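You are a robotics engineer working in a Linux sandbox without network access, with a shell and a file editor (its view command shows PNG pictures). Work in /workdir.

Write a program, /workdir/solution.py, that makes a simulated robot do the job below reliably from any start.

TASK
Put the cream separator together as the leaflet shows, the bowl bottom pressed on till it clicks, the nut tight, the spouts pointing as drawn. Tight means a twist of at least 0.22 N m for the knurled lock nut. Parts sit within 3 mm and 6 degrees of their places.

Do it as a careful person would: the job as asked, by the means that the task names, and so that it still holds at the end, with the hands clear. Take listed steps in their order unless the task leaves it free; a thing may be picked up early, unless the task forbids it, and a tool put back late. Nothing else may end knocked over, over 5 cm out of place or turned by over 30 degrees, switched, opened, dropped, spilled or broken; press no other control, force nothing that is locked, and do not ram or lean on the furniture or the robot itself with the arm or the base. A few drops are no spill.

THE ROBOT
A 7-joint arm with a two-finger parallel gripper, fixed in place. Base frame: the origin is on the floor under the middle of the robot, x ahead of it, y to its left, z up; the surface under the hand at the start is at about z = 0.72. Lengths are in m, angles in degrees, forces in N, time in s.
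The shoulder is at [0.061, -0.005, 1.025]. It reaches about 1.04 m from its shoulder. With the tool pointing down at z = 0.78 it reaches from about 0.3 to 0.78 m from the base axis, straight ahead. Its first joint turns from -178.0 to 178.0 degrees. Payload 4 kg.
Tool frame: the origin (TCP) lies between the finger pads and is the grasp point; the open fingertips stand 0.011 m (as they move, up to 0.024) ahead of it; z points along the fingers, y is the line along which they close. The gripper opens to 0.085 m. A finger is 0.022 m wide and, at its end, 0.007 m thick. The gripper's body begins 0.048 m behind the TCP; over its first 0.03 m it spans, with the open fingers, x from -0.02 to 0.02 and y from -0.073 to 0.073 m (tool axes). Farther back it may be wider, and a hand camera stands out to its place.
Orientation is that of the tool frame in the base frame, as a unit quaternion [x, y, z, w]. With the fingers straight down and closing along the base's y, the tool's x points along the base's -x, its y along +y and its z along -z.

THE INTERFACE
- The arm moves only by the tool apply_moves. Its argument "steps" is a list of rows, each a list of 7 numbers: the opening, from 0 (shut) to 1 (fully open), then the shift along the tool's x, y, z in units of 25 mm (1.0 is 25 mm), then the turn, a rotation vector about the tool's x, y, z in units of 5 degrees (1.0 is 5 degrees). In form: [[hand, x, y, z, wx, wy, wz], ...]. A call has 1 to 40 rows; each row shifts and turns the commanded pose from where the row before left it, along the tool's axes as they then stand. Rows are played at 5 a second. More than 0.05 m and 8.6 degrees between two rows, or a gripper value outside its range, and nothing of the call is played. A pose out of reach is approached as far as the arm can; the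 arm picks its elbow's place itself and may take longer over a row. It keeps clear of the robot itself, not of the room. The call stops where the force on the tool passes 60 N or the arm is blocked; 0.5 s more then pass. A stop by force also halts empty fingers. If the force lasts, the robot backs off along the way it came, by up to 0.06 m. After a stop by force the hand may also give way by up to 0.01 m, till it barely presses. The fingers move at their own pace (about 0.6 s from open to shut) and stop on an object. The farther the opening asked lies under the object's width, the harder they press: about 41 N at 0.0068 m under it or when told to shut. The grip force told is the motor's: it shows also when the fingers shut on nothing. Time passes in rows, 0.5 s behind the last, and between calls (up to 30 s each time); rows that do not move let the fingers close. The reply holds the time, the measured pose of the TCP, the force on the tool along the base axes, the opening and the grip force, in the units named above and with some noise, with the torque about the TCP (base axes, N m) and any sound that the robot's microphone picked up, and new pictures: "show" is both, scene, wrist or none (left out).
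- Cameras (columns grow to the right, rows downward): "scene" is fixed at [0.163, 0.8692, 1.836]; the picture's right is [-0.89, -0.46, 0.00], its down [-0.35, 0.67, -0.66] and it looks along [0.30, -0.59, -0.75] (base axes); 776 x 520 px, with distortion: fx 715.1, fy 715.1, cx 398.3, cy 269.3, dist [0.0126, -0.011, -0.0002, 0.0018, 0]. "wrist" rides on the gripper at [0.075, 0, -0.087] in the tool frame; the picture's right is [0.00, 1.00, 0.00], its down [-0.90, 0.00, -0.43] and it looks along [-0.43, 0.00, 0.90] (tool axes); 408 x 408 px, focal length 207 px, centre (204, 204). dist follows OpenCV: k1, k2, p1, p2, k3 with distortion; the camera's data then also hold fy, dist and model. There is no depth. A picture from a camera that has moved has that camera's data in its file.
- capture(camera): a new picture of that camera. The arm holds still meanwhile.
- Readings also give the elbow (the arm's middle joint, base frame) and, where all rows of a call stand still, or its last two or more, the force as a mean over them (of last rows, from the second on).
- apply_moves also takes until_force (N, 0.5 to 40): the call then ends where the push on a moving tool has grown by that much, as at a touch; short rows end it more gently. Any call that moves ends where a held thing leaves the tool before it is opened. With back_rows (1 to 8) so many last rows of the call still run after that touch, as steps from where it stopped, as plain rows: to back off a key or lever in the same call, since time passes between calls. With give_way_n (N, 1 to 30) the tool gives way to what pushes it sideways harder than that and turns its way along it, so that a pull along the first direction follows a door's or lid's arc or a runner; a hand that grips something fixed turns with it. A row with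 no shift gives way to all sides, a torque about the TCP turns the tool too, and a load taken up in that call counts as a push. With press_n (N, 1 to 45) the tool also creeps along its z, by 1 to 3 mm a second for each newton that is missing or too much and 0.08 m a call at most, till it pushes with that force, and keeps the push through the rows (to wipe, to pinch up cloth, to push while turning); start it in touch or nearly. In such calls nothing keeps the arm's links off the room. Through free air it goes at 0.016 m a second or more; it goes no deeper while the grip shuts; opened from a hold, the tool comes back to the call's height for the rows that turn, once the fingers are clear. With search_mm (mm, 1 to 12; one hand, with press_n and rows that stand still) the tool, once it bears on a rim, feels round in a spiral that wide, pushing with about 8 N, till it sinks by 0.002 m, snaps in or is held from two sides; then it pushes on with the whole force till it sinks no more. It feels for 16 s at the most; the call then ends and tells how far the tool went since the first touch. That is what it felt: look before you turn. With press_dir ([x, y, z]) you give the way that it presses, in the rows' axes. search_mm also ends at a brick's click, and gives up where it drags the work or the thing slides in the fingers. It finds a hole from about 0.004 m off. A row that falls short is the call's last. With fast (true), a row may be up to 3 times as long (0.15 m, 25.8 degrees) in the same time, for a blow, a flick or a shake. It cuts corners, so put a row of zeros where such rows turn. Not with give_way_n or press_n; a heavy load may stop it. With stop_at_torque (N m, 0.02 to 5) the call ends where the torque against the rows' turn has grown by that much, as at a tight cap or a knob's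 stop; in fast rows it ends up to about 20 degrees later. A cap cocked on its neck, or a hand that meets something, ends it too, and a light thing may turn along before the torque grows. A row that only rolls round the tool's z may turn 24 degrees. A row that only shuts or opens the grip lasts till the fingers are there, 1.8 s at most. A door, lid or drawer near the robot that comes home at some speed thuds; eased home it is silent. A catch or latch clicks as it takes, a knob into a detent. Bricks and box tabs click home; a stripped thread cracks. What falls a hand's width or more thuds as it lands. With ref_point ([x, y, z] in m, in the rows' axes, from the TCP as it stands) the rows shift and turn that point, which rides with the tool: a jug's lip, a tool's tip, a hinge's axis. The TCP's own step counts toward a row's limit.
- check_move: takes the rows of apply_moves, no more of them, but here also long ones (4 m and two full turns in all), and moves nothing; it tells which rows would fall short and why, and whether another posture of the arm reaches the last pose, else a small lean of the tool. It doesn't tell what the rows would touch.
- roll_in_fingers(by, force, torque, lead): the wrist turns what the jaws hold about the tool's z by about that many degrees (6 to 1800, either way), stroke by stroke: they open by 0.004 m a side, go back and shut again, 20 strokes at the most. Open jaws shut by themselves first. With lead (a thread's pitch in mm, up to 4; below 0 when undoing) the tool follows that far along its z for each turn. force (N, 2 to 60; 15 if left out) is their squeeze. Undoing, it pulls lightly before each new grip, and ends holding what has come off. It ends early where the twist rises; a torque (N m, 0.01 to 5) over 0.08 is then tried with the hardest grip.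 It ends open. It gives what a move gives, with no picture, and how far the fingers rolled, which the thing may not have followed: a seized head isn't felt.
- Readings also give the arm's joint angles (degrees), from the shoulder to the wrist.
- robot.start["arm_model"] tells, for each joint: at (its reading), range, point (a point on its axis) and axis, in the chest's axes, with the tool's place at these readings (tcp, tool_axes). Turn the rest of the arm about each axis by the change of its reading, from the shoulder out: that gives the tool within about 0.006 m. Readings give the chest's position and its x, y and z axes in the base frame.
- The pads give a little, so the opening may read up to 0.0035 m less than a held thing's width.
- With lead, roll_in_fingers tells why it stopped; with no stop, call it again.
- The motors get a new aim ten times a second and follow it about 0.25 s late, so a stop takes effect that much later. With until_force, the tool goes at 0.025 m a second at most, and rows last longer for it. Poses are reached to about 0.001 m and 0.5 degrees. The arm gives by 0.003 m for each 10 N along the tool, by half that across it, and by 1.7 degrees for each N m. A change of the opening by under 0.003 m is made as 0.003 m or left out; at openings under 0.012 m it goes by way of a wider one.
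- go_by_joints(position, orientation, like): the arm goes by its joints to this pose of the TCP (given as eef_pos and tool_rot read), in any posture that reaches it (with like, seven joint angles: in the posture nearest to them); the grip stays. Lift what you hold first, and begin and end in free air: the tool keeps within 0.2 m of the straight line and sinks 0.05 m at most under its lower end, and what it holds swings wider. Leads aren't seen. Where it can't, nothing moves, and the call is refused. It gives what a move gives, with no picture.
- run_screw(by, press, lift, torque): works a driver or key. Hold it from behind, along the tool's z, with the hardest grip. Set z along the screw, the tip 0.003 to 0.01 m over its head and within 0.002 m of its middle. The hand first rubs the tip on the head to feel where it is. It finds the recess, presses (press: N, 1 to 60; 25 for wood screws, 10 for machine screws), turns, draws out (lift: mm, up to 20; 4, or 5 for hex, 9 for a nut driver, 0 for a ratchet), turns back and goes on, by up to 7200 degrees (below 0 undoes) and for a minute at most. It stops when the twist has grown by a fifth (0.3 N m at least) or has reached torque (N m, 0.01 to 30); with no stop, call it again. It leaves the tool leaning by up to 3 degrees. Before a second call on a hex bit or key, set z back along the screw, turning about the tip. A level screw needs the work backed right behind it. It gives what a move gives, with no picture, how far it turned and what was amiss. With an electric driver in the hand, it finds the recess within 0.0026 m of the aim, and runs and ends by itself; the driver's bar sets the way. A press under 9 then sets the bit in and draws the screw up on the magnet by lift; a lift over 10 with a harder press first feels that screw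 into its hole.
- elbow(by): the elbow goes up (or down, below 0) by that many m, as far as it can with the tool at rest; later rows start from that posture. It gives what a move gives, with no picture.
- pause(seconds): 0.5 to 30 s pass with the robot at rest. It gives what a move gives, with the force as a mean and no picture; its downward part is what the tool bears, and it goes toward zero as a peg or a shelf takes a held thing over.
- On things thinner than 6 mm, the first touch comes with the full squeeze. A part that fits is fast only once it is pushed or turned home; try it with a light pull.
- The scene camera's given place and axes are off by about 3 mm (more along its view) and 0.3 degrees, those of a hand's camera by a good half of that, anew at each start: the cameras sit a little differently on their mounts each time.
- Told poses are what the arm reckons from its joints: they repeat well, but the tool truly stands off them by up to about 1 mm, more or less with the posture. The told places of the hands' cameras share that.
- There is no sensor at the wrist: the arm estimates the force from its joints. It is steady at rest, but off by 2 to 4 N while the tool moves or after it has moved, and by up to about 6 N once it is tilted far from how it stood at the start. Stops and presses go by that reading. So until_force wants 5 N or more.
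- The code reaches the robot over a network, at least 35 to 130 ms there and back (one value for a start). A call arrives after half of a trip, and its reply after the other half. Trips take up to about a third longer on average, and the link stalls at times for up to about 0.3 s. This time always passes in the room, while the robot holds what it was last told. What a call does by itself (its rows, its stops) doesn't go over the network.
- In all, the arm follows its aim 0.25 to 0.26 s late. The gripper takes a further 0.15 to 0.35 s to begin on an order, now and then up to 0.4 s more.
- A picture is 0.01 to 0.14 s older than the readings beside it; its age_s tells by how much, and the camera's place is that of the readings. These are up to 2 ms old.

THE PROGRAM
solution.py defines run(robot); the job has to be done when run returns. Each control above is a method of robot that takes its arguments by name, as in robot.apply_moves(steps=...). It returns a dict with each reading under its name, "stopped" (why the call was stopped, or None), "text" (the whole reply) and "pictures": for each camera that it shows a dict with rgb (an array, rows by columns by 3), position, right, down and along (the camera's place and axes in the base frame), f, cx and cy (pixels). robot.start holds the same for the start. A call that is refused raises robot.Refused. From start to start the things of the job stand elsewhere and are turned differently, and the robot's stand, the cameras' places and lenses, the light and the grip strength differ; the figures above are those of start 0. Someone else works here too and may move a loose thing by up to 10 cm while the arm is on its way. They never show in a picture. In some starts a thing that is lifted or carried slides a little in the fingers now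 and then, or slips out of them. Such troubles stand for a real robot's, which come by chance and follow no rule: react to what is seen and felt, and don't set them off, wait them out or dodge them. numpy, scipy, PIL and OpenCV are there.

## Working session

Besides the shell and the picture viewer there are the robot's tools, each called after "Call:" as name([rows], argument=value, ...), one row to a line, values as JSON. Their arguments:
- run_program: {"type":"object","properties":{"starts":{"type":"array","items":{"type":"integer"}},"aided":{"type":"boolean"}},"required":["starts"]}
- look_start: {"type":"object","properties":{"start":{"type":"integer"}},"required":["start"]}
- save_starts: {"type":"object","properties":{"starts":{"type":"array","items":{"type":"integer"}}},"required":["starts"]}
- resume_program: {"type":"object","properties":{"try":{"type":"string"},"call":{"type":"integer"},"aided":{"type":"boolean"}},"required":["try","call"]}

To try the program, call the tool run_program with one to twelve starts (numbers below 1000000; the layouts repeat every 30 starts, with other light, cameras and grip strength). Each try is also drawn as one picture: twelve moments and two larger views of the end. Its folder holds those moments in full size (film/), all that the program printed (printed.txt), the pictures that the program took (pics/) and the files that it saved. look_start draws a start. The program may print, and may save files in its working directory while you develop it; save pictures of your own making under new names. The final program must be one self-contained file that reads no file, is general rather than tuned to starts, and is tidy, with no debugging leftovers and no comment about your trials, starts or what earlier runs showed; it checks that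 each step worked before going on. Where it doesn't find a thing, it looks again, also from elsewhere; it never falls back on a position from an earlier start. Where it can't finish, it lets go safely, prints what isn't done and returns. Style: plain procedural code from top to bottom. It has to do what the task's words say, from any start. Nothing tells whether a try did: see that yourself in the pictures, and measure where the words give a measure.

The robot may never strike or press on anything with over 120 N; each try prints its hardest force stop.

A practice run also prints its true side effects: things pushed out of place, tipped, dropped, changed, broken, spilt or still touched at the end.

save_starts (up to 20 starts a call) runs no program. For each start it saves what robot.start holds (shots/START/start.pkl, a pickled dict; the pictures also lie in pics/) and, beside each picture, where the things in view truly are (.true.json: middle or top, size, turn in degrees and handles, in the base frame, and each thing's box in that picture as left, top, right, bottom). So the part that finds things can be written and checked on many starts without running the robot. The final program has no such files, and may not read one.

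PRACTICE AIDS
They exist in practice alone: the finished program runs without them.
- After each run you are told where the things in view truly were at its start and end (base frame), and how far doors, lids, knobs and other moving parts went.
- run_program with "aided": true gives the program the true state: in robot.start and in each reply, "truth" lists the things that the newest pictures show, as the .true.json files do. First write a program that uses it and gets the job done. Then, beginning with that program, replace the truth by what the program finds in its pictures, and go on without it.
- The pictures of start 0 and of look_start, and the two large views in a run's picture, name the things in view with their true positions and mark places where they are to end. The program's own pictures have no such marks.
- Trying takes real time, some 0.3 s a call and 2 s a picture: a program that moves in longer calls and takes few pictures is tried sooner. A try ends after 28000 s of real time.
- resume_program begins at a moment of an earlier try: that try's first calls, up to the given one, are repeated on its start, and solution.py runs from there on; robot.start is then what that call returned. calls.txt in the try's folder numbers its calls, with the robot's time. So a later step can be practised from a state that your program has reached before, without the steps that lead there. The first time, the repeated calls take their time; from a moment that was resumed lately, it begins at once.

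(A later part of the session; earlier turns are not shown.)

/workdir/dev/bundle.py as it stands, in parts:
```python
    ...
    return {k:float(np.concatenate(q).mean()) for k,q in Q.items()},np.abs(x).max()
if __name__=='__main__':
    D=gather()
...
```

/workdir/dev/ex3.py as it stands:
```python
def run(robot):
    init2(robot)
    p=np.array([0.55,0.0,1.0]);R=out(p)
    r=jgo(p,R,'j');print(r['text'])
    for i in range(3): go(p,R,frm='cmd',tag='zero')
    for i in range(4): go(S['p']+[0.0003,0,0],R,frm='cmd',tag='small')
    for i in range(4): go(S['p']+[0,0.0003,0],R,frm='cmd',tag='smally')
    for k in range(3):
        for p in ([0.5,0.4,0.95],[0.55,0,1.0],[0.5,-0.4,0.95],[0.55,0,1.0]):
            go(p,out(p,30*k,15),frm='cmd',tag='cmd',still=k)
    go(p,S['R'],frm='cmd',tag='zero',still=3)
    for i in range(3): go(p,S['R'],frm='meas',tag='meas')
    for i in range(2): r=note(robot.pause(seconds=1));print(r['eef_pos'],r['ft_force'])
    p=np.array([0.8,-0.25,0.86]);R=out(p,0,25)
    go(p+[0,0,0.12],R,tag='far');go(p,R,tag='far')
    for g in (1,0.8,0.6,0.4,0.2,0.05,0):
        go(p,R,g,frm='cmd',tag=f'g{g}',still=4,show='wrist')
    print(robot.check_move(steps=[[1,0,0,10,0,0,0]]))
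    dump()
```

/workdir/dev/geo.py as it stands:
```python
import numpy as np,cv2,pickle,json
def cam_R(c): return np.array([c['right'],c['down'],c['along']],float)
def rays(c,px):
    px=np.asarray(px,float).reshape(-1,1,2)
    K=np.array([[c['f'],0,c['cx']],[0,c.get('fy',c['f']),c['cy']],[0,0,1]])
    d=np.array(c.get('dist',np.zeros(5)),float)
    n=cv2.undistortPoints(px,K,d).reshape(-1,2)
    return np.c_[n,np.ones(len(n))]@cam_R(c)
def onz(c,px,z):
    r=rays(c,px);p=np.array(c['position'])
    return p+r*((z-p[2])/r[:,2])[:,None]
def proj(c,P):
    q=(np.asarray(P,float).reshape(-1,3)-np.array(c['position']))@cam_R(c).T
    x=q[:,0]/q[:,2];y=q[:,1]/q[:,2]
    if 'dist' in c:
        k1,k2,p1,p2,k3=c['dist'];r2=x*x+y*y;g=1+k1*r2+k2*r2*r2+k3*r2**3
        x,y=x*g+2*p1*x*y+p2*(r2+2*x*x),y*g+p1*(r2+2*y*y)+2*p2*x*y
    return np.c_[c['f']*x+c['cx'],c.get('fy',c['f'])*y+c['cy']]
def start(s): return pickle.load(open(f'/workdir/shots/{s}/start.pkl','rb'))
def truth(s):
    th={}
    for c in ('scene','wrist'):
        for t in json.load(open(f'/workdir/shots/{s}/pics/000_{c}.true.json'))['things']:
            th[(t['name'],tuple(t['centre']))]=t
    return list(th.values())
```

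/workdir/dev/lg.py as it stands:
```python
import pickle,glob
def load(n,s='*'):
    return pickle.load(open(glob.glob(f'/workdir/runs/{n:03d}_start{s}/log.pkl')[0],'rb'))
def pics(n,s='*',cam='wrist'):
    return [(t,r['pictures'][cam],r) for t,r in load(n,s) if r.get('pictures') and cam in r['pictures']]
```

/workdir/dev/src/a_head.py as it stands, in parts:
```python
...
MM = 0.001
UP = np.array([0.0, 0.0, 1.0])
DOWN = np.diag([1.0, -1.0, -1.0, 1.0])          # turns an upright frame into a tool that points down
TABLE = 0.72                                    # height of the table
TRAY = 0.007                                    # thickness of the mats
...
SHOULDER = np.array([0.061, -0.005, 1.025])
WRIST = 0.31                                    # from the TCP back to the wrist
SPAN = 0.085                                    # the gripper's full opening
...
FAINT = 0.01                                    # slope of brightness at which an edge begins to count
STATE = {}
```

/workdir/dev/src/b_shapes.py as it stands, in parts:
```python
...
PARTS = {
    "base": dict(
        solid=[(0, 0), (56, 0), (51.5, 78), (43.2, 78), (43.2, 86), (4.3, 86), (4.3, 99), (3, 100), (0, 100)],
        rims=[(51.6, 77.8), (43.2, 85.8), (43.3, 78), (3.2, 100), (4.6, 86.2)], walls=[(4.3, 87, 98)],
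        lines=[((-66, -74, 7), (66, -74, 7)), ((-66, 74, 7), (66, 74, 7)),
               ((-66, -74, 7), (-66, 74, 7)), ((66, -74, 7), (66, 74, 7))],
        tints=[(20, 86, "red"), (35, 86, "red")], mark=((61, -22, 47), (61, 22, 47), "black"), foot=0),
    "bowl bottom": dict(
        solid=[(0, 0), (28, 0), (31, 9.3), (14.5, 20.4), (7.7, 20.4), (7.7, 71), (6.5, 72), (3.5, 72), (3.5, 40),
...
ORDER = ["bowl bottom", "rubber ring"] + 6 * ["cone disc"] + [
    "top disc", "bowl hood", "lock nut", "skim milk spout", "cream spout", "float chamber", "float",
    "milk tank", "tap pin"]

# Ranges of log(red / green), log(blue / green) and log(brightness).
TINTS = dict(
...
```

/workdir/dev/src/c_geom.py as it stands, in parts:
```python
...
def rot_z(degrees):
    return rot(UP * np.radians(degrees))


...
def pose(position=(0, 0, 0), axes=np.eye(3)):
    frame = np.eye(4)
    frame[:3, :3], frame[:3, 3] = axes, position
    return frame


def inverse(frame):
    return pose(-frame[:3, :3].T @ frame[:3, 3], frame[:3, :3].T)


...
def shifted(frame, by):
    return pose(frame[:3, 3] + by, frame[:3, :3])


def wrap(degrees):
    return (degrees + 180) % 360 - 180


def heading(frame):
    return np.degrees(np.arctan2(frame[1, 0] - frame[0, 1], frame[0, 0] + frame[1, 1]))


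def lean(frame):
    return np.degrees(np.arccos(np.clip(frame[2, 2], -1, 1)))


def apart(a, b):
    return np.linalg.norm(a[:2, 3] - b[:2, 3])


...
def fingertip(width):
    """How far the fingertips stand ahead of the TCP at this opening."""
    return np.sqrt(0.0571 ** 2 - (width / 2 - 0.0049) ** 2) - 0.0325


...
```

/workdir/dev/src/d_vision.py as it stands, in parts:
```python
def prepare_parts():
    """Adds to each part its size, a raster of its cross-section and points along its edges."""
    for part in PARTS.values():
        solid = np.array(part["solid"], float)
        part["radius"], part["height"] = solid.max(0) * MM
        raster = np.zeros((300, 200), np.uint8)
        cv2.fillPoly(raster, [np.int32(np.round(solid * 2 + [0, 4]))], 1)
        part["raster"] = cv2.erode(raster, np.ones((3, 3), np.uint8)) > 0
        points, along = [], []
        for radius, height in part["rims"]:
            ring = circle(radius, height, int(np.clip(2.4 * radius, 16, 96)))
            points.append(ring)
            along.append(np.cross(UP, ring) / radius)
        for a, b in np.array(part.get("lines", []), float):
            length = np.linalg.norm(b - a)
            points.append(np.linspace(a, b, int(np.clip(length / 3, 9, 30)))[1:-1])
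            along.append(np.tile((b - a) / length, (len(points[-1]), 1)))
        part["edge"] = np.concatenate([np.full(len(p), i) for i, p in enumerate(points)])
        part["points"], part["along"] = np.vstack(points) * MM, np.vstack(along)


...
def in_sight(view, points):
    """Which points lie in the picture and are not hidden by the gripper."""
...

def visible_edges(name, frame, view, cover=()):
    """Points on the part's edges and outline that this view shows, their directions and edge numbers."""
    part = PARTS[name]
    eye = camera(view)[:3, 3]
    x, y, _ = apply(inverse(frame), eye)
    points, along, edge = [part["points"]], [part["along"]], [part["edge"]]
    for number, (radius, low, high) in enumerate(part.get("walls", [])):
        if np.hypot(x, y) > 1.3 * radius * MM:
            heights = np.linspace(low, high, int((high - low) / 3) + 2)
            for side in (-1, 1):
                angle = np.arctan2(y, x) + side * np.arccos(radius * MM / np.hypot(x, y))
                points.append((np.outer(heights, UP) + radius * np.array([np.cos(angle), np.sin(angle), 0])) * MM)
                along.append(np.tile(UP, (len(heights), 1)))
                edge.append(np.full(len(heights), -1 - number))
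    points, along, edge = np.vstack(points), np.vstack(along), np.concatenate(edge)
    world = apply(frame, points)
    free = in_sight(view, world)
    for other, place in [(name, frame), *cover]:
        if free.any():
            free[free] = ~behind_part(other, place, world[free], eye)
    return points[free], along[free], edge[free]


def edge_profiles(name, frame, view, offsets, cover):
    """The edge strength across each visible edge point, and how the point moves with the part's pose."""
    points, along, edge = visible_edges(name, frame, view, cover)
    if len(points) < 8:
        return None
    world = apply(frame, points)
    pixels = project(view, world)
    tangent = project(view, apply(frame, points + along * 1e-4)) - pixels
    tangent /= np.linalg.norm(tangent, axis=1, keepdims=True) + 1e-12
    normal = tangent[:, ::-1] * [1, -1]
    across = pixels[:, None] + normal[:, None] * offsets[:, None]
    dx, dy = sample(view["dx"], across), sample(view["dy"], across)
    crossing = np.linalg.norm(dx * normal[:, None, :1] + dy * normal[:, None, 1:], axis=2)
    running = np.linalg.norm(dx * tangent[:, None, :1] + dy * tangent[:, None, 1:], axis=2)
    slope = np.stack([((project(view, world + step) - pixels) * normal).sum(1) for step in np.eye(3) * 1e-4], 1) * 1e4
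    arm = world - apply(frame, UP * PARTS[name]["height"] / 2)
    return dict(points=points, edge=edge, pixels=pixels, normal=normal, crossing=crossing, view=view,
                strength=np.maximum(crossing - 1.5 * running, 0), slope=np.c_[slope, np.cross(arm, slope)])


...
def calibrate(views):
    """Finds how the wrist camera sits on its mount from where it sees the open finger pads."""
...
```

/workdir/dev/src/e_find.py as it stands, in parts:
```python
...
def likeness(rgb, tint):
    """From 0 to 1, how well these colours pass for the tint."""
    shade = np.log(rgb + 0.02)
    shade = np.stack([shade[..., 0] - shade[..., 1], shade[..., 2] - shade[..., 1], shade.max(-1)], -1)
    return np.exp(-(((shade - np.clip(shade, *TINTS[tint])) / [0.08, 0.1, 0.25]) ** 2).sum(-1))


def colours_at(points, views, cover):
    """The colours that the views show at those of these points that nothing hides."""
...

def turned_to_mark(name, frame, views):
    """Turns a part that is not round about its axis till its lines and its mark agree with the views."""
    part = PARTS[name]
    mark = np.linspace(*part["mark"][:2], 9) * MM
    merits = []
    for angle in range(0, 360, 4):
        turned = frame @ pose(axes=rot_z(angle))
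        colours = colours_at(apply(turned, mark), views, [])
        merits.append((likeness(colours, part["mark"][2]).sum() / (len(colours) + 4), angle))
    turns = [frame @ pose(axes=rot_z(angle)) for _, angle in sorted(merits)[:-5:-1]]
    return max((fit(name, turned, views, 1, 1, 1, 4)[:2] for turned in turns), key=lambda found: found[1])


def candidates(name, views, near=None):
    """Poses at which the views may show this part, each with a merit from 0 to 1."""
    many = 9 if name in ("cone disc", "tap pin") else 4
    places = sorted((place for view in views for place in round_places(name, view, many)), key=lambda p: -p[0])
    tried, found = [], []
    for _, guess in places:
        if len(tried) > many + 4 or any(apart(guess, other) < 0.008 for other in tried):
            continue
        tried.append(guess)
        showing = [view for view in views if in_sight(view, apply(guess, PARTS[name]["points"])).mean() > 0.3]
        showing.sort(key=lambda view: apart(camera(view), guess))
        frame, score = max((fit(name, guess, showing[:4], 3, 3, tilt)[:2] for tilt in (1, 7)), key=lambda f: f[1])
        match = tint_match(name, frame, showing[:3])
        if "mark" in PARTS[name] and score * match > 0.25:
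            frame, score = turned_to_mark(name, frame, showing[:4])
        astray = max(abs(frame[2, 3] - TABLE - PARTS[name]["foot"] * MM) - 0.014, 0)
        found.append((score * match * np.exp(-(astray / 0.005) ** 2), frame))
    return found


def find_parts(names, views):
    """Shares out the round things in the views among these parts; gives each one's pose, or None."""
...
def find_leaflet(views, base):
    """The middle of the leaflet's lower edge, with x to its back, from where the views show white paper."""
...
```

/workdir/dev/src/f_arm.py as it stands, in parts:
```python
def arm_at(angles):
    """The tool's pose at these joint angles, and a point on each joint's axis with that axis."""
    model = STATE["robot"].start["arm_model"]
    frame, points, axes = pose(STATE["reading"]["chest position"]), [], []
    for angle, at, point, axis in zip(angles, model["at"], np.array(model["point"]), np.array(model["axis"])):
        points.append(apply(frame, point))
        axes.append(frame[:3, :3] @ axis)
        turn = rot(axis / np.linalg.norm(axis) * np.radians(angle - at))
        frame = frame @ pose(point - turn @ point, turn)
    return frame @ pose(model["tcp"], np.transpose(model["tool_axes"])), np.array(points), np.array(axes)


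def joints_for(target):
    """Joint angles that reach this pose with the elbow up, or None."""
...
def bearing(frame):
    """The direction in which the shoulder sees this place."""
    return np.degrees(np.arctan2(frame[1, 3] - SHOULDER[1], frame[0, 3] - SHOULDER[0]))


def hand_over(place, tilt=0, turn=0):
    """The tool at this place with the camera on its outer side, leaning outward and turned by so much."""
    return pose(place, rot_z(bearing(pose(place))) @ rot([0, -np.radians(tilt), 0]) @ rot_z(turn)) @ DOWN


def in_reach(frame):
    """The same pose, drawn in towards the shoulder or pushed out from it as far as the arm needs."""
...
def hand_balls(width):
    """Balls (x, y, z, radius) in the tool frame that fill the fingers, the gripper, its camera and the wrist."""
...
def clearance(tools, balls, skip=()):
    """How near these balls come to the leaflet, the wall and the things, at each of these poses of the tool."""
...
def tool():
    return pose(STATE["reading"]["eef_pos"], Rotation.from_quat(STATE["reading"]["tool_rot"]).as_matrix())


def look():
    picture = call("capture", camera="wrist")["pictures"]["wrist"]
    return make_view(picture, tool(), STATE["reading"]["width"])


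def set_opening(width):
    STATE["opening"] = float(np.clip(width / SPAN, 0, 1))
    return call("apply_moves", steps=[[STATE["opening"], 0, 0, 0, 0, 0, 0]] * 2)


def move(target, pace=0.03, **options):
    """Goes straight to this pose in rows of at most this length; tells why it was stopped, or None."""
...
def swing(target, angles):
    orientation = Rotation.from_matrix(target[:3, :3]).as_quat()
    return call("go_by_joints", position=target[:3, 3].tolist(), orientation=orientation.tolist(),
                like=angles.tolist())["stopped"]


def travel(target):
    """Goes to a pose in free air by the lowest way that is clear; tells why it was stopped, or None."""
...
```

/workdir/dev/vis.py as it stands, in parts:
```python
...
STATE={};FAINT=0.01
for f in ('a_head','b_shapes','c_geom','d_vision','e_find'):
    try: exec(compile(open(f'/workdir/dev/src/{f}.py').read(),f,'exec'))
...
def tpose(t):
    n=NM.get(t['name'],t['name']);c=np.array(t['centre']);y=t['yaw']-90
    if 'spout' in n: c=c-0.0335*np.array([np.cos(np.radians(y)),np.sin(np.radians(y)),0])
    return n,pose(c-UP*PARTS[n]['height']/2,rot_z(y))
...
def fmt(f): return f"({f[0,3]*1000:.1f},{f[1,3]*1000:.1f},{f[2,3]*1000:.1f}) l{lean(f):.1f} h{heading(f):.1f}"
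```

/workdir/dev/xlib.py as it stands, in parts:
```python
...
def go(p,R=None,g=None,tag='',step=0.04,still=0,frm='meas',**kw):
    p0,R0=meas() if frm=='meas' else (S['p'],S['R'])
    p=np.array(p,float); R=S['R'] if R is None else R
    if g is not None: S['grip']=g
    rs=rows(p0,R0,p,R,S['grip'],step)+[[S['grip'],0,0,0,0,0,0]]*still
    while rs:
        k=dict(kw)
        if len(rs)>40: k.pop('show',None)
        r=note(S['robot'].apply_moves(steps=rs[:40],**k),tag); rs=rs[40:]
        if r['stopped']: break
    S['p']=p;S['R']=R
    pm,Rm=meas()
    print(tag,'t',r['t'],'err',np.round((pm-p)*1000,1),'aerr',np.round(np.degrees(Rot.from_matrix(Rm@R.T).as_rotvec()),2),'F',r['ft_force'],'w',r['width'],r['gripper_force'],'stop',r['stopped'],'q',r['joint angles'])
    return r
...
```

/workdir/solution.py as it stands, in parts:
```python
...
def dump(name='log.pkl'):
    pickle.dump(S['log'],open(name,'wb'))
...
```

```bash
cd /workdir/dev; sed -i 's/^WRIST = 0.31 /WRIST = 0.31 /' src/a_head.py
python3 - <<'E'
s=open('src/b_shapes.py').read()
s=s.replace('# Ranges of log','''# The room that a part takes, as upright cylinders (offset along x, radius, from, to), where one is too coarse.
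BULK = {
    "base": [(0, 57, 0, 86), (0, 5, 0, 100), (0, 90, 0, 9), (40, 38, 0, 50)],
    "bowl bottom": [(0, 31, 0, 20), (0, 8, 0, 72)],
    "top disc": [(0, 25, 0, 8), (0, 12, 0, 22)],
    "skim milk spout": [(0, 56, 0, 77), (66, 14, 54, 72), (88, 14, 52, 68), (110, 14, 48, 64)],
    "cream spout": [(0, 56, 0, 29), (66, 12, 6, 24), (88, 12, 4, 20), (110, 14, 0, 16)],
}

# How the parts are held, in mm: by a stretch of that "width", across the middle or on a "wall" (radius,
# slope in degrees), with the fingertips at one of the heights "tips". The jaws open by "play" and shut by
# "squeeze". In the separator the fingertips cannot go under "floor".
GRIPS = {
    "bowl bottom": dict(width=15.4, tips=(22,), play=14, squeeze=9, floor=20),
    "rubber ring": dict(width=61, tips=(-1,), play=10, squeeze=4, floor=1.5),
    "cone disc": dict(width=50, tips=(-3.5,), play=10, squeeze=7, floor=0),
    "top disc": dict(width=22, tips=(12.5,), play=14, squeeze=7, floor=10),
    "bowl hood": dict(width=60, tips=(12,), play=10, squeeze=7, floor=0),
    "lock nut": dict(width=30.5, tips=(3, 6), play=10, squeeze=7, floor=0),
    "skim milk spout": dict(width=4, wall=(53, 0), tips=(63,), play=10, squeeze=4, floor=0),
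    "cream spout": dict(width=4, wall=(53, 0), tips=(14,), play=10, squeeze=4, floor=0),
    "float chamber": dict(width=4, wall=(53, 0), tips=(16,), play=12, squeeze=4, floor=0),
    "float": dict(width=56, tips=(7.5,), play=9, squeeze=7, floor=6),
    "milk tank": dict(width=4, wall=(75.5, 6), tips=(56,), play=16, squeeze=4, floor=0),
    "tap pin": dict(width=19, tips=(79,), play=14, squeeze=7, floor=0),
}

# Where the parts go: the part that takes them, the height of their feet over the table in mm when they
# are seated and when they begin to fit closely, and which way they point from the base's front.
SEATS = {
    "bowl bottom": dict(on="base", height=88, mouth=100),
    "rubber ring": dict(on="bowl bottom", height=97.5, mouth=106),
    "cone disc": dict(on="bowl bottom", height=103, mouth=152),
    "top disc": dict(on="bowl bottom", height=117, mouth=152),
    "bowl hood": dict(on="bowl bottom", height=101, mouth=121),
    "lock nut": dict(on="bowl bottom", height=147, mouth=160),
    "skim milk spout": dict(on="base", height=78, mouth=86, points=-90),
    "cream spout": dict(on="skim milk spout", height=150, mouth=155, points=0),
    "float chamber": dict(on="cream spout", height=173, mouth=179),
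    "float": dict(on="float chamber", height=183, mouth=188),
    "milk tank": dict(on="float chamber", height=203, mouth=208),
    "tap pin": dict(on="milk tank", height=210, mouth=224),
}
DISC_STEP = 2.3

# Ranges of log''')
open('src/b_shapes.py','w').write(s)
s=open('src/d_vision.py').read()
s=s.replace('''    for part in PARTS.values():
        solid = np.array(part["solid"], float)
''','''    for name, part in PARTS.items():
        solid = np.array(part["solid"], float)
        part["bulk"] = BULK.get(name, [(0, solid[:, 0].max(), 0, solid[:, 1].max())])
''')
open('src/d_vision.py','w').write(s)
s=open('src/e_find.py').read()
a=s.index('def turned_to_mark');b=s.index('def candidates')
s=s[:a]+'''def turned_to_mark(name, frame, views):
    """Turns a part that is not round about its axis till its lines and its mark agree with the views."""
    part = PARTS[name]
    mark = np.linspace(*part["mark"][:2], 9) * MM
    merits = []
    for angle in range(0, 360, 3):
        turned = frame @ pose(axes=rot_z(angle))
        colours = colours_at(apply(turned, mark), views, [(name, frame)])
        match = (likeness(colours, part["mark"][2]).sum() + 1) / (len(colours) + 4)
        edges = [np.zeros(10)]
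        for view in views if match > 0.2 else []:
            profile = edge_profiles(name, turned, view, np.arange(-2.0, 2.1), [], lines_only=True)
            edges += [profile["strength"].max(1)] if profile else []
        edges = np.concatenate(edges)
        merits.append((np.mean(edges / (edges + 2 * FAINT)) * (0.3 + match), angle))
    return fit(name, frame @ pose(axes=rot_z(max(merits)[1])), views, 1, 1, 1, 3)[:2]


'''+s[b:]
open('src/e_find.py','w').write(s)
s=open('src/d_vision.py').read()
s=s.replace('def visible_edges(name, frame, view, cover=()):','def visible_edges(name, frame, view, cover=(), lines_only=False):')
s=s.replace('''    free = in_sight(view, world)
    for other''','''    free = in_sight(view, world) & (edge >= len(part["rims"]) if lines_only else True)
    for other''')
s=s.replace('def edge_profiles(name, frame, view, offsets, cover):','def edge_profiles(name, frame, view, offsets, cover, lines_only=False):')
s=s.replace('visible_edges(name, frame, view, cover)\n    if len','visible_edges(name, frame, view, cover, lines_only)\n    if len')
open('src/d_vision.py','w').write(s)
E
cat > src/g_steps.py <<'E'
def thing_named(name):
    return next(thing for thing in STATE["things"] if thing["name"] == name)


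def cover_for(thing):
    """The other things near this one, which may hide some of it."""
    return [(other["name"], other["frame"]) for other in STATE["things"]
            if other is not thing and other["frame"] is not None and apart(other["frame"], thing["frame"]) < 0.15]


def look_from(place, tilt=0):
    target = in_reach(hand_over(place, tilt))
    return [look()] if target is not None and travel(target) is None else []


def survey():
    """Finds the base, then looks over the table around it and finds the leaflet and the parts."""
    views, base = [], None
    for x, y in ((0.45, 0.1), (0.45, -0.15), (0.35, 0.35)):
        views += look_from([x, y, 1.03], 8)
        calibrate(views)
        base, = find_parts(["base"], views)
        if base is not None:
            break
    STATE["table"] = base
    for front, right, tilt in ((0.15, -0.13, 0), (0.15, -0.38, 0), (-0.02, -0.36, 15), (-0.04, -0.1, 15),
                               (-0.04, 0.12, 15), (-0.02, 0.33, 15), (0.15, 0.35, 0), (0.15, 0.11, 0)):
        views += look_from(apply(base, np.array([front, right, 0.27])), tilt)
    calibrate(views)
    STATE["survey"] = views
    for thing, frame in zip(STATE["things"], find_parts(["base"] + ORDER, views)):
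        thing["frame"] = frame
    STATE["leaflet"] = find_leaflet(views, base)


def hold(name, tips, tilt, side):
    """The tool's pose in the frame of a part that it holds."""
    grip = GRIPS[name]
    radius, slope = grip.get("wall", (0, 0))
    lean_over = rot([-side * np.radians(slope), 0, 0]) @ rot([0, -np.radians(tilt), 0])
    contact = np.array([-np.clip(tilt / 4, -5, 5) * MM, 0, fingertip(grip["width"] * MM)])
    return pose(np.array([0, side * radius, tips]) * MM, lean_over) @ DOWN @ pose(-contact)


def seat_of(thing):
    """Where the part belongs, as the separator now stands."""
    seat = SEATS[thing["name"]]
    discs = sum(other["done"] for other in STATE["things"] if other["name"] == thing["name"] and other is not thing)
    place = [*thing_named(seat["on"])["frame"][:2, 3], TABLE + (seat["height"] + discs * DISC_STEP) * MM]
    return pose(place, rot_z(heading(thing_named("base")["frame"]) + seat.get("points", 0)))


def tower_top():
    return max(thing["frame"][2, 3] + PARTS[thing["name"]]["height"] for thing in STATE["things"] if thing["done"])


def crowding(gap):
    """The cost of passing things this closely."""
    return np.where(gap < 0.001, 30 - gap / MM, 6 * np.maximum(1 - gap / 0.02, 0) ** 2)


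def plan_seating(thing, held):
    """How to turn the seat's frame for a part held in this way: the cost and the turn, or None."""
    seat = seat_of(thing)
    over = max(tower_top() - seat[2, 3], 0) + 0.035
    turns = [0] if "points" in SEATS[thing["name"]] else np.arange(0, 360, 15) + bearing(seat) - heading(seat)
    tools = np.array([seat @ pose(axes=rot_z(turn)) @ held for turn in turns])
    skip = [other for other in STATE["things"] if other["done"] or other is thing]
    costs = crowding(clearance(tools, hand_balls(GRIPS[thing["name"]]["width"] * MM), skip))
    costs = costs + [(wrap(heading(at @ DOWN) - bearing(at)) / 90) ** 2 for at in tools]
    for i in np.argsort(costs):
        if all(joints_for(shifted(tools[i], UP * rise)) is not None for rise in (0, over)):
            return costs[i], turns[i]
    return None


def ground_gap(thing, tools, width, views):
    """How far the fingertips stay over the table, or over a mat where the views show no wood."""
    corners = np.array([(x, side * (width / 2 + out), fingertip(GRIPS[thing["name"]]["width"] * MM))
                        for x in (-0.0115, 0.0115) for side in (-1, 1) for out in (-0.004, 0.009)])
    gaps = []
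    for points in (apply(at, corners) for at in tools):
        heights = points[:, 2] - TABLE
        for i in np.nonzero(heights < TRAY + 0.003)[0]:
            spot = np.array([[*points[i, :2], TABLE + TRAY]])
            colours = colours_at(spot, views, [(thing["name"], thing["frame"])]) + 0.02
            if not len(colours) or np.median(colours[:, 0] / colours[:, 1]) < 1.04:
                heights[i] -= TRAY
        gaps.append(heights.min())
    return np.array(gaps)


def plan_grip(thing, views):
    """The tool's pose, in the part's frame, that suits best both taking the part and seating it, or None."""
    name, frame = thing["name"], thing["frame"]
    grip = GRIPS[name]
    width = (grip["width"] + grip["play"]) * MM
    options = []
    for tilt in (0, 10, 20, 30, -15):
        if options and min(option[0] for option in options) < abs(tilt) / 5:
            continue
        for tips in grip["tips"]:
            for side in (1, -1) if "wall" in grip else (1,):
                holds = np.array([pose(axes=rot_z(turn)) @ hold(name, tips, tilt, side) for turn in range(0, 360, 10)])
                tools = frame @ holds
                gap = np.min([clearance(frame @ pose(UP * rise) @ holds, hand_balls(width), [thing])
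                              for rise in (0, 0.03, 0.06)], 0)
                costs = crowding(gap) + crowding(8 * ground_gap(thing, tools, width, views))
                costs += [(wrap(heading(at @ DOWN) - bearing(at)) / 110) ** 2 for at in tools]
                costs += abs(tilt) / 5 + (tips - grip["tips"][0]) / 2
                for i in np.argsort(costs):
                    if options and costs[i] >= min(option[0] for option in options):
                        break
                    if all(joints_for(shifted(tools[i], UP * rise)) is not None for rise in (0, 0.07)):
                        seating = plan_seating(thing, holds[i])
                        options += [(costs[i] + seating[0], holds[i])] if seating else []
    cost, held = min(options, key=lambda option: option[0], default=(99, None))
    STATE["debug"] = cost
    return held if cost < 36 else None


def refit(thing, views, shift, rise, tilt):
    """Fits a thing to new views; keeps the new pose and says so if the views bear it out."""
    name = thing["name"]
    frame, score, _ = fit(name, thing["frame"], views, shift, rise, tilt, 2 * ("mark" in PARTS[name]), cover_for(thing))
    if score > 0.35:
        thing["frame"] = frame
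    return score > 0.35


def refit_held(view):
    """Measures where the held part sits in the hand."""
    thing = STATE["held"]
    frame, score, _ = fit(thing["name"], view["tool"] @ STATE["grip"], [view], 1, 1.5, 2,
                          2 * ("mark" in PARTS[thing["name"]]))
    thing["frame"] = frame
    STATE["grip"] = inverse(view["tool"]) @ frame
    return score > 0.3


def take(thing):
    """Looks closely at the part, grips it and lifts it; tells what went wrong, or None."""
    name = thing["name"]
    grip = GRIPS[name]
    held = plan_grip(thing, STATE["survey"])
    if held is None:
        return "no way to grip it"
    set_opening((grip["width"] + grip["play"]) * MM)
    near = max(PARTS[name]["height"] - grip["tips"][0] * MM, 0) + 0.012
    trouble = travel(in_reach(thing["frame"] @ pose(UP * (near + 0.06)) @ held))
    if trouble:
        return trouble
    views = [look()]
    if not refit(thing, views, 2.5, 2, 5):
        return "not seen"
    move(thing["frame"] @ pose(UP * near) @ held)
    views.append(look())
    if not refit(thing, views, 1, 1.5, 3):
        return "not seen"
    move(thing["frame"] @ pose(UP * (near - 0.007)) @ held)
    if move(thing["frame"] @ held, 0.005, until_force=7):
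        return "touched"
    set_opening((grip["width"] - grip["squeeze"]) * MM)
    STATE["held"], STATE["grip"] = thing, inverse(tool()) @ thing["frame"]
    trouble = move(shifted(tool(), UP * 0.03), 0.008) or move(shifted(tool(), UP * 0.04))
    if trouble:
        return trouble
    return None if refit_held(look()) else "not in the hand"


def hand_for(frame):
    return frame @ inverse(STATE["grip"])


def at_height(frame, height):
    return shifted(frame, UP * (height - frame[2, 3]))


def put(thing):
    """Carries the held part over its seat, measures both, and lowers it by feel."""
    name = thing["name"]
    support = thing_named(SEATS[name]["on"])
    _, turn = plan_seating(thing, inverse(STATE["grip"]))
    seat = seat_of(thing) @ pose(axes=rot_z(turn))
    aside = (seat - hand_for(seat) @ STATE["eye"])[:3, 3] * [1, 1, 0]
    hover = shifted(at_height(seat, tower_top() + 0.035), aside / np.linalg.norm(aside) * PARTS[name]["radius"])
    trouble = travel(in_reach(hand_for(hover)))
    if trouble:
        return trouble
    view = look()
    if not refit_held(view):
        return "not in the hand"
    if not refit(support, [view], 1.5, 0.3, 0.2):
        return "seat not seen"
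    seat = seat_of(thing) @ pose(axes=rot_z(turn))
    mouth = TABLE + SEATS[name]["mouth"] * MM
    move(hand_for(at_height(seat, tower_top() + 0.016)))
    refit_held(look())
    trouble = move(hand_for(at_height(seat, min(tower_top() + 0.008, mouth + 0.014))), 0.005, until_force=7)
    trouble = trouble or move(hand_for(at_height(seat, mouth + 0.003)), 0.005, until_force=7)
    corners = np.array([(x, 0, fingertip(GRIPS[name]["width"] * MM)) for x in (-0.011, 0.011)])
    drop = GRIPS[name]["floor"] * MM - apply(inverse(STATE["grip"]), corners)[:, 2].min()
    trouble = trouble or move(hand_for(shifted(seat, UP * (drop if drop > 0 else -0.008))), 0.002, until_force=7)
    thing["frame"] = tool() @ STATE["grip"]
    if name == "bowl bottom":
        call("apply_moves", steps=[[STATE["opening"], 0, 0, 0, 0, 0, 0]] * 10, press_n=45)
        thing["frame"] = tool() @ STATE["grip"]
    set_opening((GRIPS[name]["width"] + GRIPS[name]["play"]) * MM)
    STATE["held"] = None
    if name == "lock nut":
        call("roll_in_fingers", by=1800, force=15, torque=0.3, lead=1.5)
    thing["done"] = True
    move(shifted(tool(), UP * 0.03), 0.01)
    move(shifted(tool(), UP * max(tower_top() + 0.045 - tool()[2, 3], 0.01)))
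    thing["frame"] = seat
    refit(thing, [look()], 1, 3, 2)
    return None


def run(robot):
    prepare_parts()
    STATE.update(robot=robot, reading=robot.start, mount=np.eye(4), leaflet=None, held=None, opening=1.0,
                 things=[dict(name=name, frame=None, done=name == "base") for name in ["base"] + ORDER])
    survey()
    for thing in STATE["things"][1:]:
        trouble = take(thing) or put(thing)
        if trouble:
            print(thing["name"], trouble)
            return
E
cat > hook.py <<'E'


# ---- development logging ----
import pickle as _pk, time as _tm
_L=[];_N=[0];_T={}
def _f(f): return f"({f[0,3]*1000:.1f},{f[1,3]*1000:.1f},{f[2,3]*1000:.1f})l{lean(f):.1f}h{heading(f):.0f}"
def _say(*a): _L.append(('say',' '.join(str(x) for x in a)))
def _slim(r): return {k:({c:{a:b for a,b in p.items() if a!='rgb'} for c,p in v.items()} if k=='pictures' and v else v) for k,v in r.items()}
_call=call
def call(control,**a):
    r=_call(control,**a);_N[0]+=1
    _L.append(('call',_N[0],control,a,_slim(r)))
    return r
_mv=make_view
def make_view(*a,**k): return dict(_mv(*a,**k),n=_N[0])
_fit=fit
def fit(name,guess,views,*a,**k):
    r=_fit(name,guess,views,*a,**k)
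    if not _T.get('quiet'): _L.append(('fit',name,guess,[v.get('n') for v in views],a,k,r[0],r[1],STATE['mount']))
    return r
def _wrap(n,quiet=False,res=lambda r:r):
    f=globals()[n]
    def g(*a,**k):
        q=_T.get('quiet');_T['quiet']=quiet or q
        nm=a[0]['name'] if a and isinstance(a[0],dict) and 'name' in a[0] else ''
        if not quiet: _L.append(('enter',n,nm,_N[0],_pk.dumps({x:y for x,y in STATE.items() if x not in('robot','reading','survey')})))
        t=_tm.process_time();r=f(*a,**k);_T['quiet']=q
        _say(n,nm,'->',res(r),f'cpu {_tm.process_time()-t:.1f}')
        if n in('put','survey'): _pk.dump(_L,open('log.pkl','wb'))
        return r
    globals()[n]=g
_wrap('survey');_wrap('take');_wrap('put');_wrap('calibrate',True);_wrap('find_parts',True,lambda r:[None if f is None else _f(f) for f in r])
_wrap('plan_grip',True,lambda r:None if r is None else (round(float(STATE['debug']),1),_f(r@DOWN)))
_run=run
def run(robot):
    _L.append(('call',0,'start',{},_slim(robot.start)))
    try: _run(robot)
    finally: _pk.dump(_L,open('log.pkl','wb'))
E
cat > build.sh <<'E'
#!/bin/sh
# build.sh [extra files]: concatenates the sources (and development hooks) into solution.py
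cd /workdir/dev
python3 - "$@" <<'P'
import glob,sys
t='\n\n\n'.join(open(f).read().strip('\n') for f in sorted(glob.glob('src/*.py')))+'\n'
for f in sys.argv[1:]: t+=open(f).read()
open('/workdir/solution.py','w').write(t);compile(t,'s','exec')
P
E
chmod +x build.sh; ./build.sh hook.py
sed -i "s/for f in ('a_head','b_shapes','c_geom','d_vision','e_find'):/for f in sorted(x[17:-3] for x in glob.glob('\/workdir\/dev\/src\/*.py')):/" vis.py
cat > t13.py <<'E'
from vis import *
import geo,time,types
from multiprocessing import Pool
def one(s):
    st=geo.start(s);T=geo.truth(s)
    th=[dict(name=n,frame=f,done=n=='base',tilt=t['tilt']) for t in T for n,f in [tpose(t)]]
    names=[t['name'] for t in th]
    if 'base' not in names: return s,'nobase'
    b=th[names.index('base')]['frame']
    if 'bowl bottom' not in names: th.append(dict(name='bowl bottom',frame=None,done=False))
    STATE.update(robot=types.SimpleNamespace(start=st),reading=st,things=th,table=b,leaflet=b@pose([-0.19,-0.26,0],rot_z(180)),held=None)
    out=[]
    for n in dict.fromkeys(ORDER):
        for t in [t for t in th if t['name']==n]:
            if t['frame'] is not None:
                t0=time.time();h=plan_grip(t,[])
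                if h is None or STATE['debug']>3: out.append(f"{n[:9]} c{STATE['debug']:.0f} t{-1 if h is None else lean(h@DOWN):.0f} {time.time()-t0:.0f}s")
            if all(any(x['name']==m for x in th) for m in [SEATS[n]['on']]): t['frame']=seat_of(t)
            t['done']=True
        if n not in names and n!='bowl bottom': th.append(dict(name=n,frame=None,done=False));th[-1]['frame']=seat_of(th[-1]);th[-1]['done']=True
    return s,np.round(b[:2,3],2).tolist(),out
for r in Pool(2).map(one,range(30)): print(*r)
E
time OMP_NUM_THREADS=1 OPENBLAS_NUM_THREADS=1 python3 t13.py
```

```text
0 [0.58, -0.08] []
1 [0.63, -0.04] ['float c4 t20 0s', 'milk tank c4 t21 0s']
2 [0.53, 0.02] ['float c30 t0 0s']
3 [0.53, 0.06] []
4 [0.63, 0.12] ['float c4 t20 0s']
5 [0.58, -0.04] []
6 [0.53, 0.02] []
7 [0.58, 0.12] ['bowl hood c4 t20 0s', 'float c4 t20 0s']
8 [0.53, 0.06] []
9 [0.58, 0.12] ['top disc c6 t30 0s', 'float c45 t-1 0s']
10 [0.63, -0.04] ['float cha c4 t20 0s']
11 [0.63, 0.06] ['top disc c4 t20 0s']
12 [0.68, 0.02] ['float c6 t30 0s']
13 [0.5, 0.32] []
14 [0.68, 0.02] ['bowl hood c4 t20 0s', 'float c6 t30 0s']
15 [0.58, -0.04] []
16 [0.43, 0.22] ['float c62 t-1 0s']
17 [0.63, -0.04] ['float cha c6 t30 0s', 'float c4 t20 0s']
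18 [0.58, 0.02] []
19 [0.53, 0.12] ['top disc c4 t20 0s', 'float c45 t-1 0s']
20 [0.63, -0.04] ['bowl hood c4 t20 0s']
21 [0.58, -0.04] ['float c45 t-1 0s']
22 [0.58, 0.02] []
23 [0.58, 0.12] ['bowl hood c4 t20 0s', 'float c4 t20 0s']
24 [0.63, 0.12] ['float c99 t-1 0s']
25 [0.58, 0.02] []
26 [0.63, 0.02] ['bowl hood c49 t-1 0s', 'float c45 t-1 0s']
27 [0.58, -0.08] ['float c45 t-1 0s']
28 [0.58, 0.06] []
29 [0.53, 0.12] []
real	0m11.009s
user	0m19.116s
sys	0m0.137s
```

Call:
run_program(starts=[0,5], aided=true)

```text
start 0: the program crashed; ended at 8 s after 2 calls; force stops 0; side effects: none; picture: runs/009_start0/film.png
truly, at the start (base frame, m): separator base middle [0.58, -0.085, 0.77], turned -90.0 degrees; rubber ring middle [0.429, 0.169, 0.737], turned -89.0 degrees; cone disc middle [0.427, 0.25, 0.743], turned -89.0 degrees; cone disc middle [0.511, 0.09, 0.743], turned -89.0 degrees; cone disc middle [0.51, 0.171, 0.743], turned -89.0 degrees; cone disc middle [0.508, 0.252, 0.743], turned -89.0 degrees; cone disc middle [0.593, 0.091, 0.743], turned -89.0 degrees; cone disc middle [0.592, 0.172, 0.743], turned -89.0 degrees; top disc middle [0.574, 0.395, 0.731], turned 178.0 degrees; bowl hood middle [0.674, 0.093, 0.75], turned -89.0 degrees; skim milk spout middle [0.491, -0.276, 0.765], turned -85.0 degrees; cream spout middle [0.5, -0.507, 0.741], turned 175.0 degrees; float chamber middle [0.664, -0.261, 0.744], turned -85.0 degrees; float middle [0.667, 0.304, 0.735], turned 106.0 degrees; milk tank middle [0.713, -0.496, 0.766], turned -173.0 degrees; tap pin middle [0.466, 0.322, 0.776], turned -89.0 degrees
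truly, at the end (base frame, m): separator base middle [0.58, -0.085, 0.77], turned -90.0 degrees; rubber ring middle [0.429, 0.169, 0.737], turned -89.0 degrees; cone disc middle [0.427, 0.25, 0.743], turned -89.0 degrees; cone disc middle [0.511, 0.09, 0.743], turned -89.0 degrees; cone disc middle [0.51, 0.171, 0.743], turned -89.0 degrees; cone disc middle [0.508, 0.252, 0.743], turned -89.0 degrees; cone disc middle [0.593, 0.091, 0.743], turned -89.0 degrees; cone disc middle [0.592, 0.172, 0.743], turned -89.0 degrees; top disc middle [0.574, 0.395, 0.731], turned 178.0 degrees; bowl hood middle [0.674, 0.093, 0.75], turned -89.0 degrees; skim milk spout middle [0.491, -0.276, 0.765], turned -85.0 degrees; cream spout middle [0.5, -0.507, 0.741], turned 175.0 degrees; float chamber middle [0.664, -0.261, 0.744], turned -85.0 degrees; float middle [0.667, 0.304, 0.735], turned 106.0 degrees; milk tank middle [0.713, -0.496, 0.766], turned -173.0 degrees; tap pin middle [0.466, 0.322, 0.776], turned -89.0 degrees
Traceback (most recent call last):
  File "solution.py", line 1005, in run
    try: _run(robot)
         ~~~~^^^^^^^
  File "solution.py", line 963, in run
    survey()
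    ~~~~~~^^
  File "solution.py", line 995, in g
    t=_tm.process_time();r=f(*a,**k);_T['quiet']=q
                           ~^^^^^^^^
  File "solution.py", line 759, in survey
    views += look_from([x, y, 1.03], 8)
             ~~~~~~~~~^^^^^^^^^^^^^^^^^
  File "solution.py", line 752, in look_from
    return [look()] if target is not None and travel(target) is None else []
            ~~~~^^
  File "solution.py", line 688, in look
    return make_view(picture, tool(), STATE["reading"]["width"])
                              ~~~~^^
  File "solution.py", line 683, in tool
    return pose(STATE["reading"]["eef_pos"], Rotation.from_quat(STATE["reading"]["tool_rot"]).as_matrix())
                ~~~~~~~~~~~~~~~~^^^^^^^^^^^
KeyError: 'eef_pos'

start 5: the program crashed; ended at 9 s after 2 calls; force stops 0; side effects: none; picture: runs/009_start5/film.png
truly, at the start (base frame, m): separator base middle [0.58, -0.035, 0.77], turned -90.0 degrees; rubber ring middle [0.428, 0.228, 0.737], turned -90.0 degrees; cone disc middle [0.428, 0.309, 0.743], turned -90.0 degrees; cone disc middle [0.509, 0.147, 0.743], turned -90.0 degrees; cone disc middle [0.509, 0.228, 0.743], turned -90.0 degrees; cone disc middle [0.509, 0.309, 0.743], turned -90.0 degrees; cone disc middle [0.591, 0.147, 0.743], turned -90.0 degrees; cone disc middle [0.591, 0.228, 0.743], turned -90.0 degrees; top disc middle [0.57, 0.393, 0.738], turned 161.0 degrees; bowl hood middle [0.672, 0.147, 0.75], turned -90.0 degrees; skim milk spout middle [0.473, -0.258, 0.765], turned -82.0 degrees; cream spout middle [0.417, -0.489, 0.741], turned -9.0 degrees; float chamber middle [0.781, -0.152, 0.737], turned 1.0 degrees; float middle [0.709, 0.373, 0.735], turned 122.0 degrees; milk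 tank middle [0.612, -0.438, 0.768], turned -6.0 degrees; tap pin middle [0.468, 0.38, 0.776], turned -90.0 degrees
truly, at the end (base frame, m): separator base middle [0.58, -0.035, 0.77], turned -90.0 degrees; rubber ring middle [0.428, 0.228, 0.737], turned -90.0 degrees; cone disc middle [0.428, 0.309, 0.743], turned -90.0 degrees; cone disc middle [0.509, 0.147, 0.743], turned -90.0 degrees; cone disc middle [0.509, 0.228, 0.743], turned -90.0 degrees; cone disc middle [0.509, 0.309, 0.743], turned -90.0 degrees; cone disc middle [0.591, 0.147, 0.743], turned -90.0 degrees; cone disc middle [0.591, 0.228, 0.743], turned -90.0 degrees; top disc middle [0.57, 0.393, 0.738], turned 161.0 degrees; bowl hood middle [0.672, 0.147, 0.75], turned -90.0 degrees; skim milk spout middle [0.473, -0.258, 0.765], turned -82.0 degrees; cream spout middle [0.417, -0.489, 0.741], turned -9.0 degrees; float chamber middle [0.781, -0.152, 0.737], turned 1.0 degrees; float middle [0.709, 0.373, 0.735], turned 122.0 degrees; milk tank middle [0.612, -0.438, 0.768], turned -6.0 degrees; tap pin middle [0.468, 0.38, 0.776], turned -90.0 degrees
Traceback (most recent call last):
  File "solution.py", line 1005, in run
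    try: _run(robot)
         ~~~~^^^^^^^
  File "solution.py", line 963, in run
    survey()
    ~~~~~~^^
  File "solution.py", line 995, in g
    t=_tm.process_time();r=f(*a,**k);_T['quiet']=q
                           ~^^^^^^^^
  File "solution.py", line 759, in survey
    views += look_from([x, y, 1.03], 8)
             ~~~~~~~~~^^^^^^^^^^^^^^^^^
  File "solution.py", line 752, in look_from
    return [look()] if target is not None and travel(target) is None else []
            ~~~~^^
  File "solution.py", line 688, in look
    return make_view(picture, tool(), STATE["reading"]["width"])
                              ~~~~^^
  File "solution.py", line 683, in tool
    return pose(STATE["reading"]["eef_pos"], Rotation.from_quat(STATE["reading"]["tool_rot"]).as_matrix())
                ~~~~~~~~~~~~~~~~^^^^^^^^^^^
KeyError: 'eef_pos'
```

```bash
cd /workdir/dev; python3 - <<'E'
s=open('src/f_arm.py').read()
s=s.replace('''    picture = call("capture", camera="wrist")["pictures"]["wrist"]
    return make_view(picture, tool(), STATE["reading"]["width"])''','''    reading = call("apply_moves", steps=[[STATE["opening"], 0, 0, 0, 0, 0, 0]], show="wrist")
    return make_view(reading["pictures"]["wrist"], tool(), reading["width"])''')
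open('src/f_arm.py','w').write(s)
E
./build.sh hook.py
cat > rd.py <<'E'
"""rd.py RUN START [from-call [to-call]]: readable log"""
import sys,json,os
from vis import *
from PIL import Image
def rlog(run,s):
    d=f'/workdir/runs/{run:03d}_start{s}';return d,pickle.load(open(d+'/log.pkl','rb'))
def tl(r): return pose(r['eef_pos'],Rotation.from_quat(r['tool_rot']).as_matrix())
def views_of(d,L):
    fs=sorted(glob.glob(d+'/pics/*_wrist.png'));cs=[e for e in L if e[0]=='call' and e[4].get('pictures') and 'wrist' in e[4]['pictures']]
    class Lazy(dict):
        def __missing__(s,n):
            i=[e[1] for e in cs].index(n);r=cs[i][4];s[n]=make_view(dict(r['pictures']['wrist'],rgb=np.array(Image.open(fs[i]).convert('RGB'))),tl(r),r['width']);s[n]['n']=n;return s[n]
    return Lazy(),{e[1]:e[4] for e in cs}
def foot(t):
    n,f=tpose(t);return n,f
if __name__=='__main__':
    d,L=rlog(int(sys.argv[1]),sys.argv[2]);a=int(sys.argv[3]) if len(sys.argv)>3 else 0;b=int(sys.argv[4]) if len(sys.argv)>4 else 9999
    n=0;P={e[1]:e[4] for e in L if e[0]=='call'}
    for e in L:
        if e[0]=='call': n=e[1]
        if not a<=n<=b: continue
        if e[0]=='call':
            r=e[4];k={x:y for x,y in e[3].items() if x not in('steps','position','orientation','like')}
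            if 'show' in k: continue
            print(f"{n} {e[2][:5]} t{r['t']:.0f} {fmt(tl(r)@DOWN)} F{np.round(r['ft_force']).astype(int).tolist()} w{r['width']*1000:.1f}/{r['gripper_force']:.0f}",k or '',r['stopped'] or '',*[f'{x}={y}' for x,y in r.items() if x not in('stopped','text','t','eef_pos','tool_rot','ft_force','ft_torque','width','gripper_force','joint angles','elbow','chest position','chest axes','pictures','truth','arm_model')])
        elif e[0]=='say': print('  #',e[1][:400])
        elif e[0]=='fit':
            tr=[(np.linalg.norm(f[:3,3]-e[6][:3,3]),f,t) for t in P[e[3][-1]].get('truth',[]) for m,f in [foot(t)] if m==e[1]] if e[3] and e[3][-1] in P else []
            s=''
            if tr: dd,f,t=min(tr,key=lambda x:x[0]);c=lambda g:apply(g,UP*PARTS[e[1]]['height']/2);s=f"err{np.round((c(e[6])-c(f))*1000,1).tolist()} z{f[2,3]*1000:.1f} tilt{t['tilt']}"
            print(f"    fit {e[1]} v{e[3]} q{e[7]:.2f} {fmt(e[6])} d{np.round((e[6]-e[2])[:3,3]*1000,1).tolist()}",s)
E
```

```text
(no output)
```

Call:
run_program(starts=[5], aided=true)

```text
start 5: the program ran to its end; ended at 103 s after 55 calls; force stops 0; side effects: none; picture: runs/010_start5/film.png
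truly, at the start (base frame, m): separator base middle [0.58, -0.035, 0.77], turned -90.0 degrees; rubber ring middle [0.428, 0.228, 0.737], turned -90.0 degrees; cone disc middle [0.428, 0.309, 0.743], turned -90.0 degrees; cone disc middle [0.509, 0.147, 0.743], turned -90.0 degrees; cone disc middle [0.509, 0.228, 0.743], turned -90.0 degrees; cone disc middle [0.509, 0.309, 0.743], turned -90.0 degrees; cone disc middle [0.591, 0.147, 0.743], turned -90.0 degrees; cone disc middle [0.591, 0.228, 0.743], turned -90.0 degrees; top disc middle [0.57, 0.393, 0.738], turned 161.0 degrees; bowl hood middle [0.672, 0.147, 0.75], turned -90.0 degrees; skim milk spout middle [0.473, -0.258, 0.765], turned -82.0 degrees; cream spout middle [0.417, -0.489, 0.741], turned -9.0 degrees; float chamber middle [0.781, -0.152, 0.737], turned 1.0 degrees; float middle [0.709, 0.373, 0.735], turned 122.0 degrees; milk tank middle [0.612, -0.438, 0.768], turned -6.0 degrees; tap pin middle [0.468, 0.38, 0.776], turned -90.0 degrees
truly, at the end (base frame, m): separator base middle [0.58, -0.035, 0.77], turned -90.0 degrees; rubber ring middle [0.428, 0.229, 0.737], turned -90.0 degrees; cone disc middle [0.428, 0.309, 0.743], turned -90.0 degrees; cone disc middle [0.509, 0.147, 0.743], turned -90.0 degrees; cone disc middle [0.509, 0.228, 0.743], turned -90.0 degrees; cone disc middle [0.509, 0.309, 0.743], turned -90.0 degrees; cone disc middle [0.591, 0.147, 0.743], turned -90.0 degrees; cone disc middle [0.591, 0.228, 0.743], turned -90.0 degrees; top disc middle [0.57, 0.393, 0.738], turned 161.0 degrees; bowl hood middle [0.672, 0.147, 0.75], turned -90.0 degrees; skim milk spout middle [0.473, -0.258, 0.765], turned -82.0 degrees; cream spout middle [0.417, -0.489, 0.741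], turned -9.0 degrees; float chamber middle [0.781, -0.152, 0.737], turned 1.0 degrees; float middle [0.709, 0.373, 0.735], turned 122.0 degrees; milk tank middle [0.612, -0.438, 0.768], turned -6.0 degrees; tap pin middle [0.468, 0.38, 0.776], turned -90.0 degrees
rubber ring not in the hand
```

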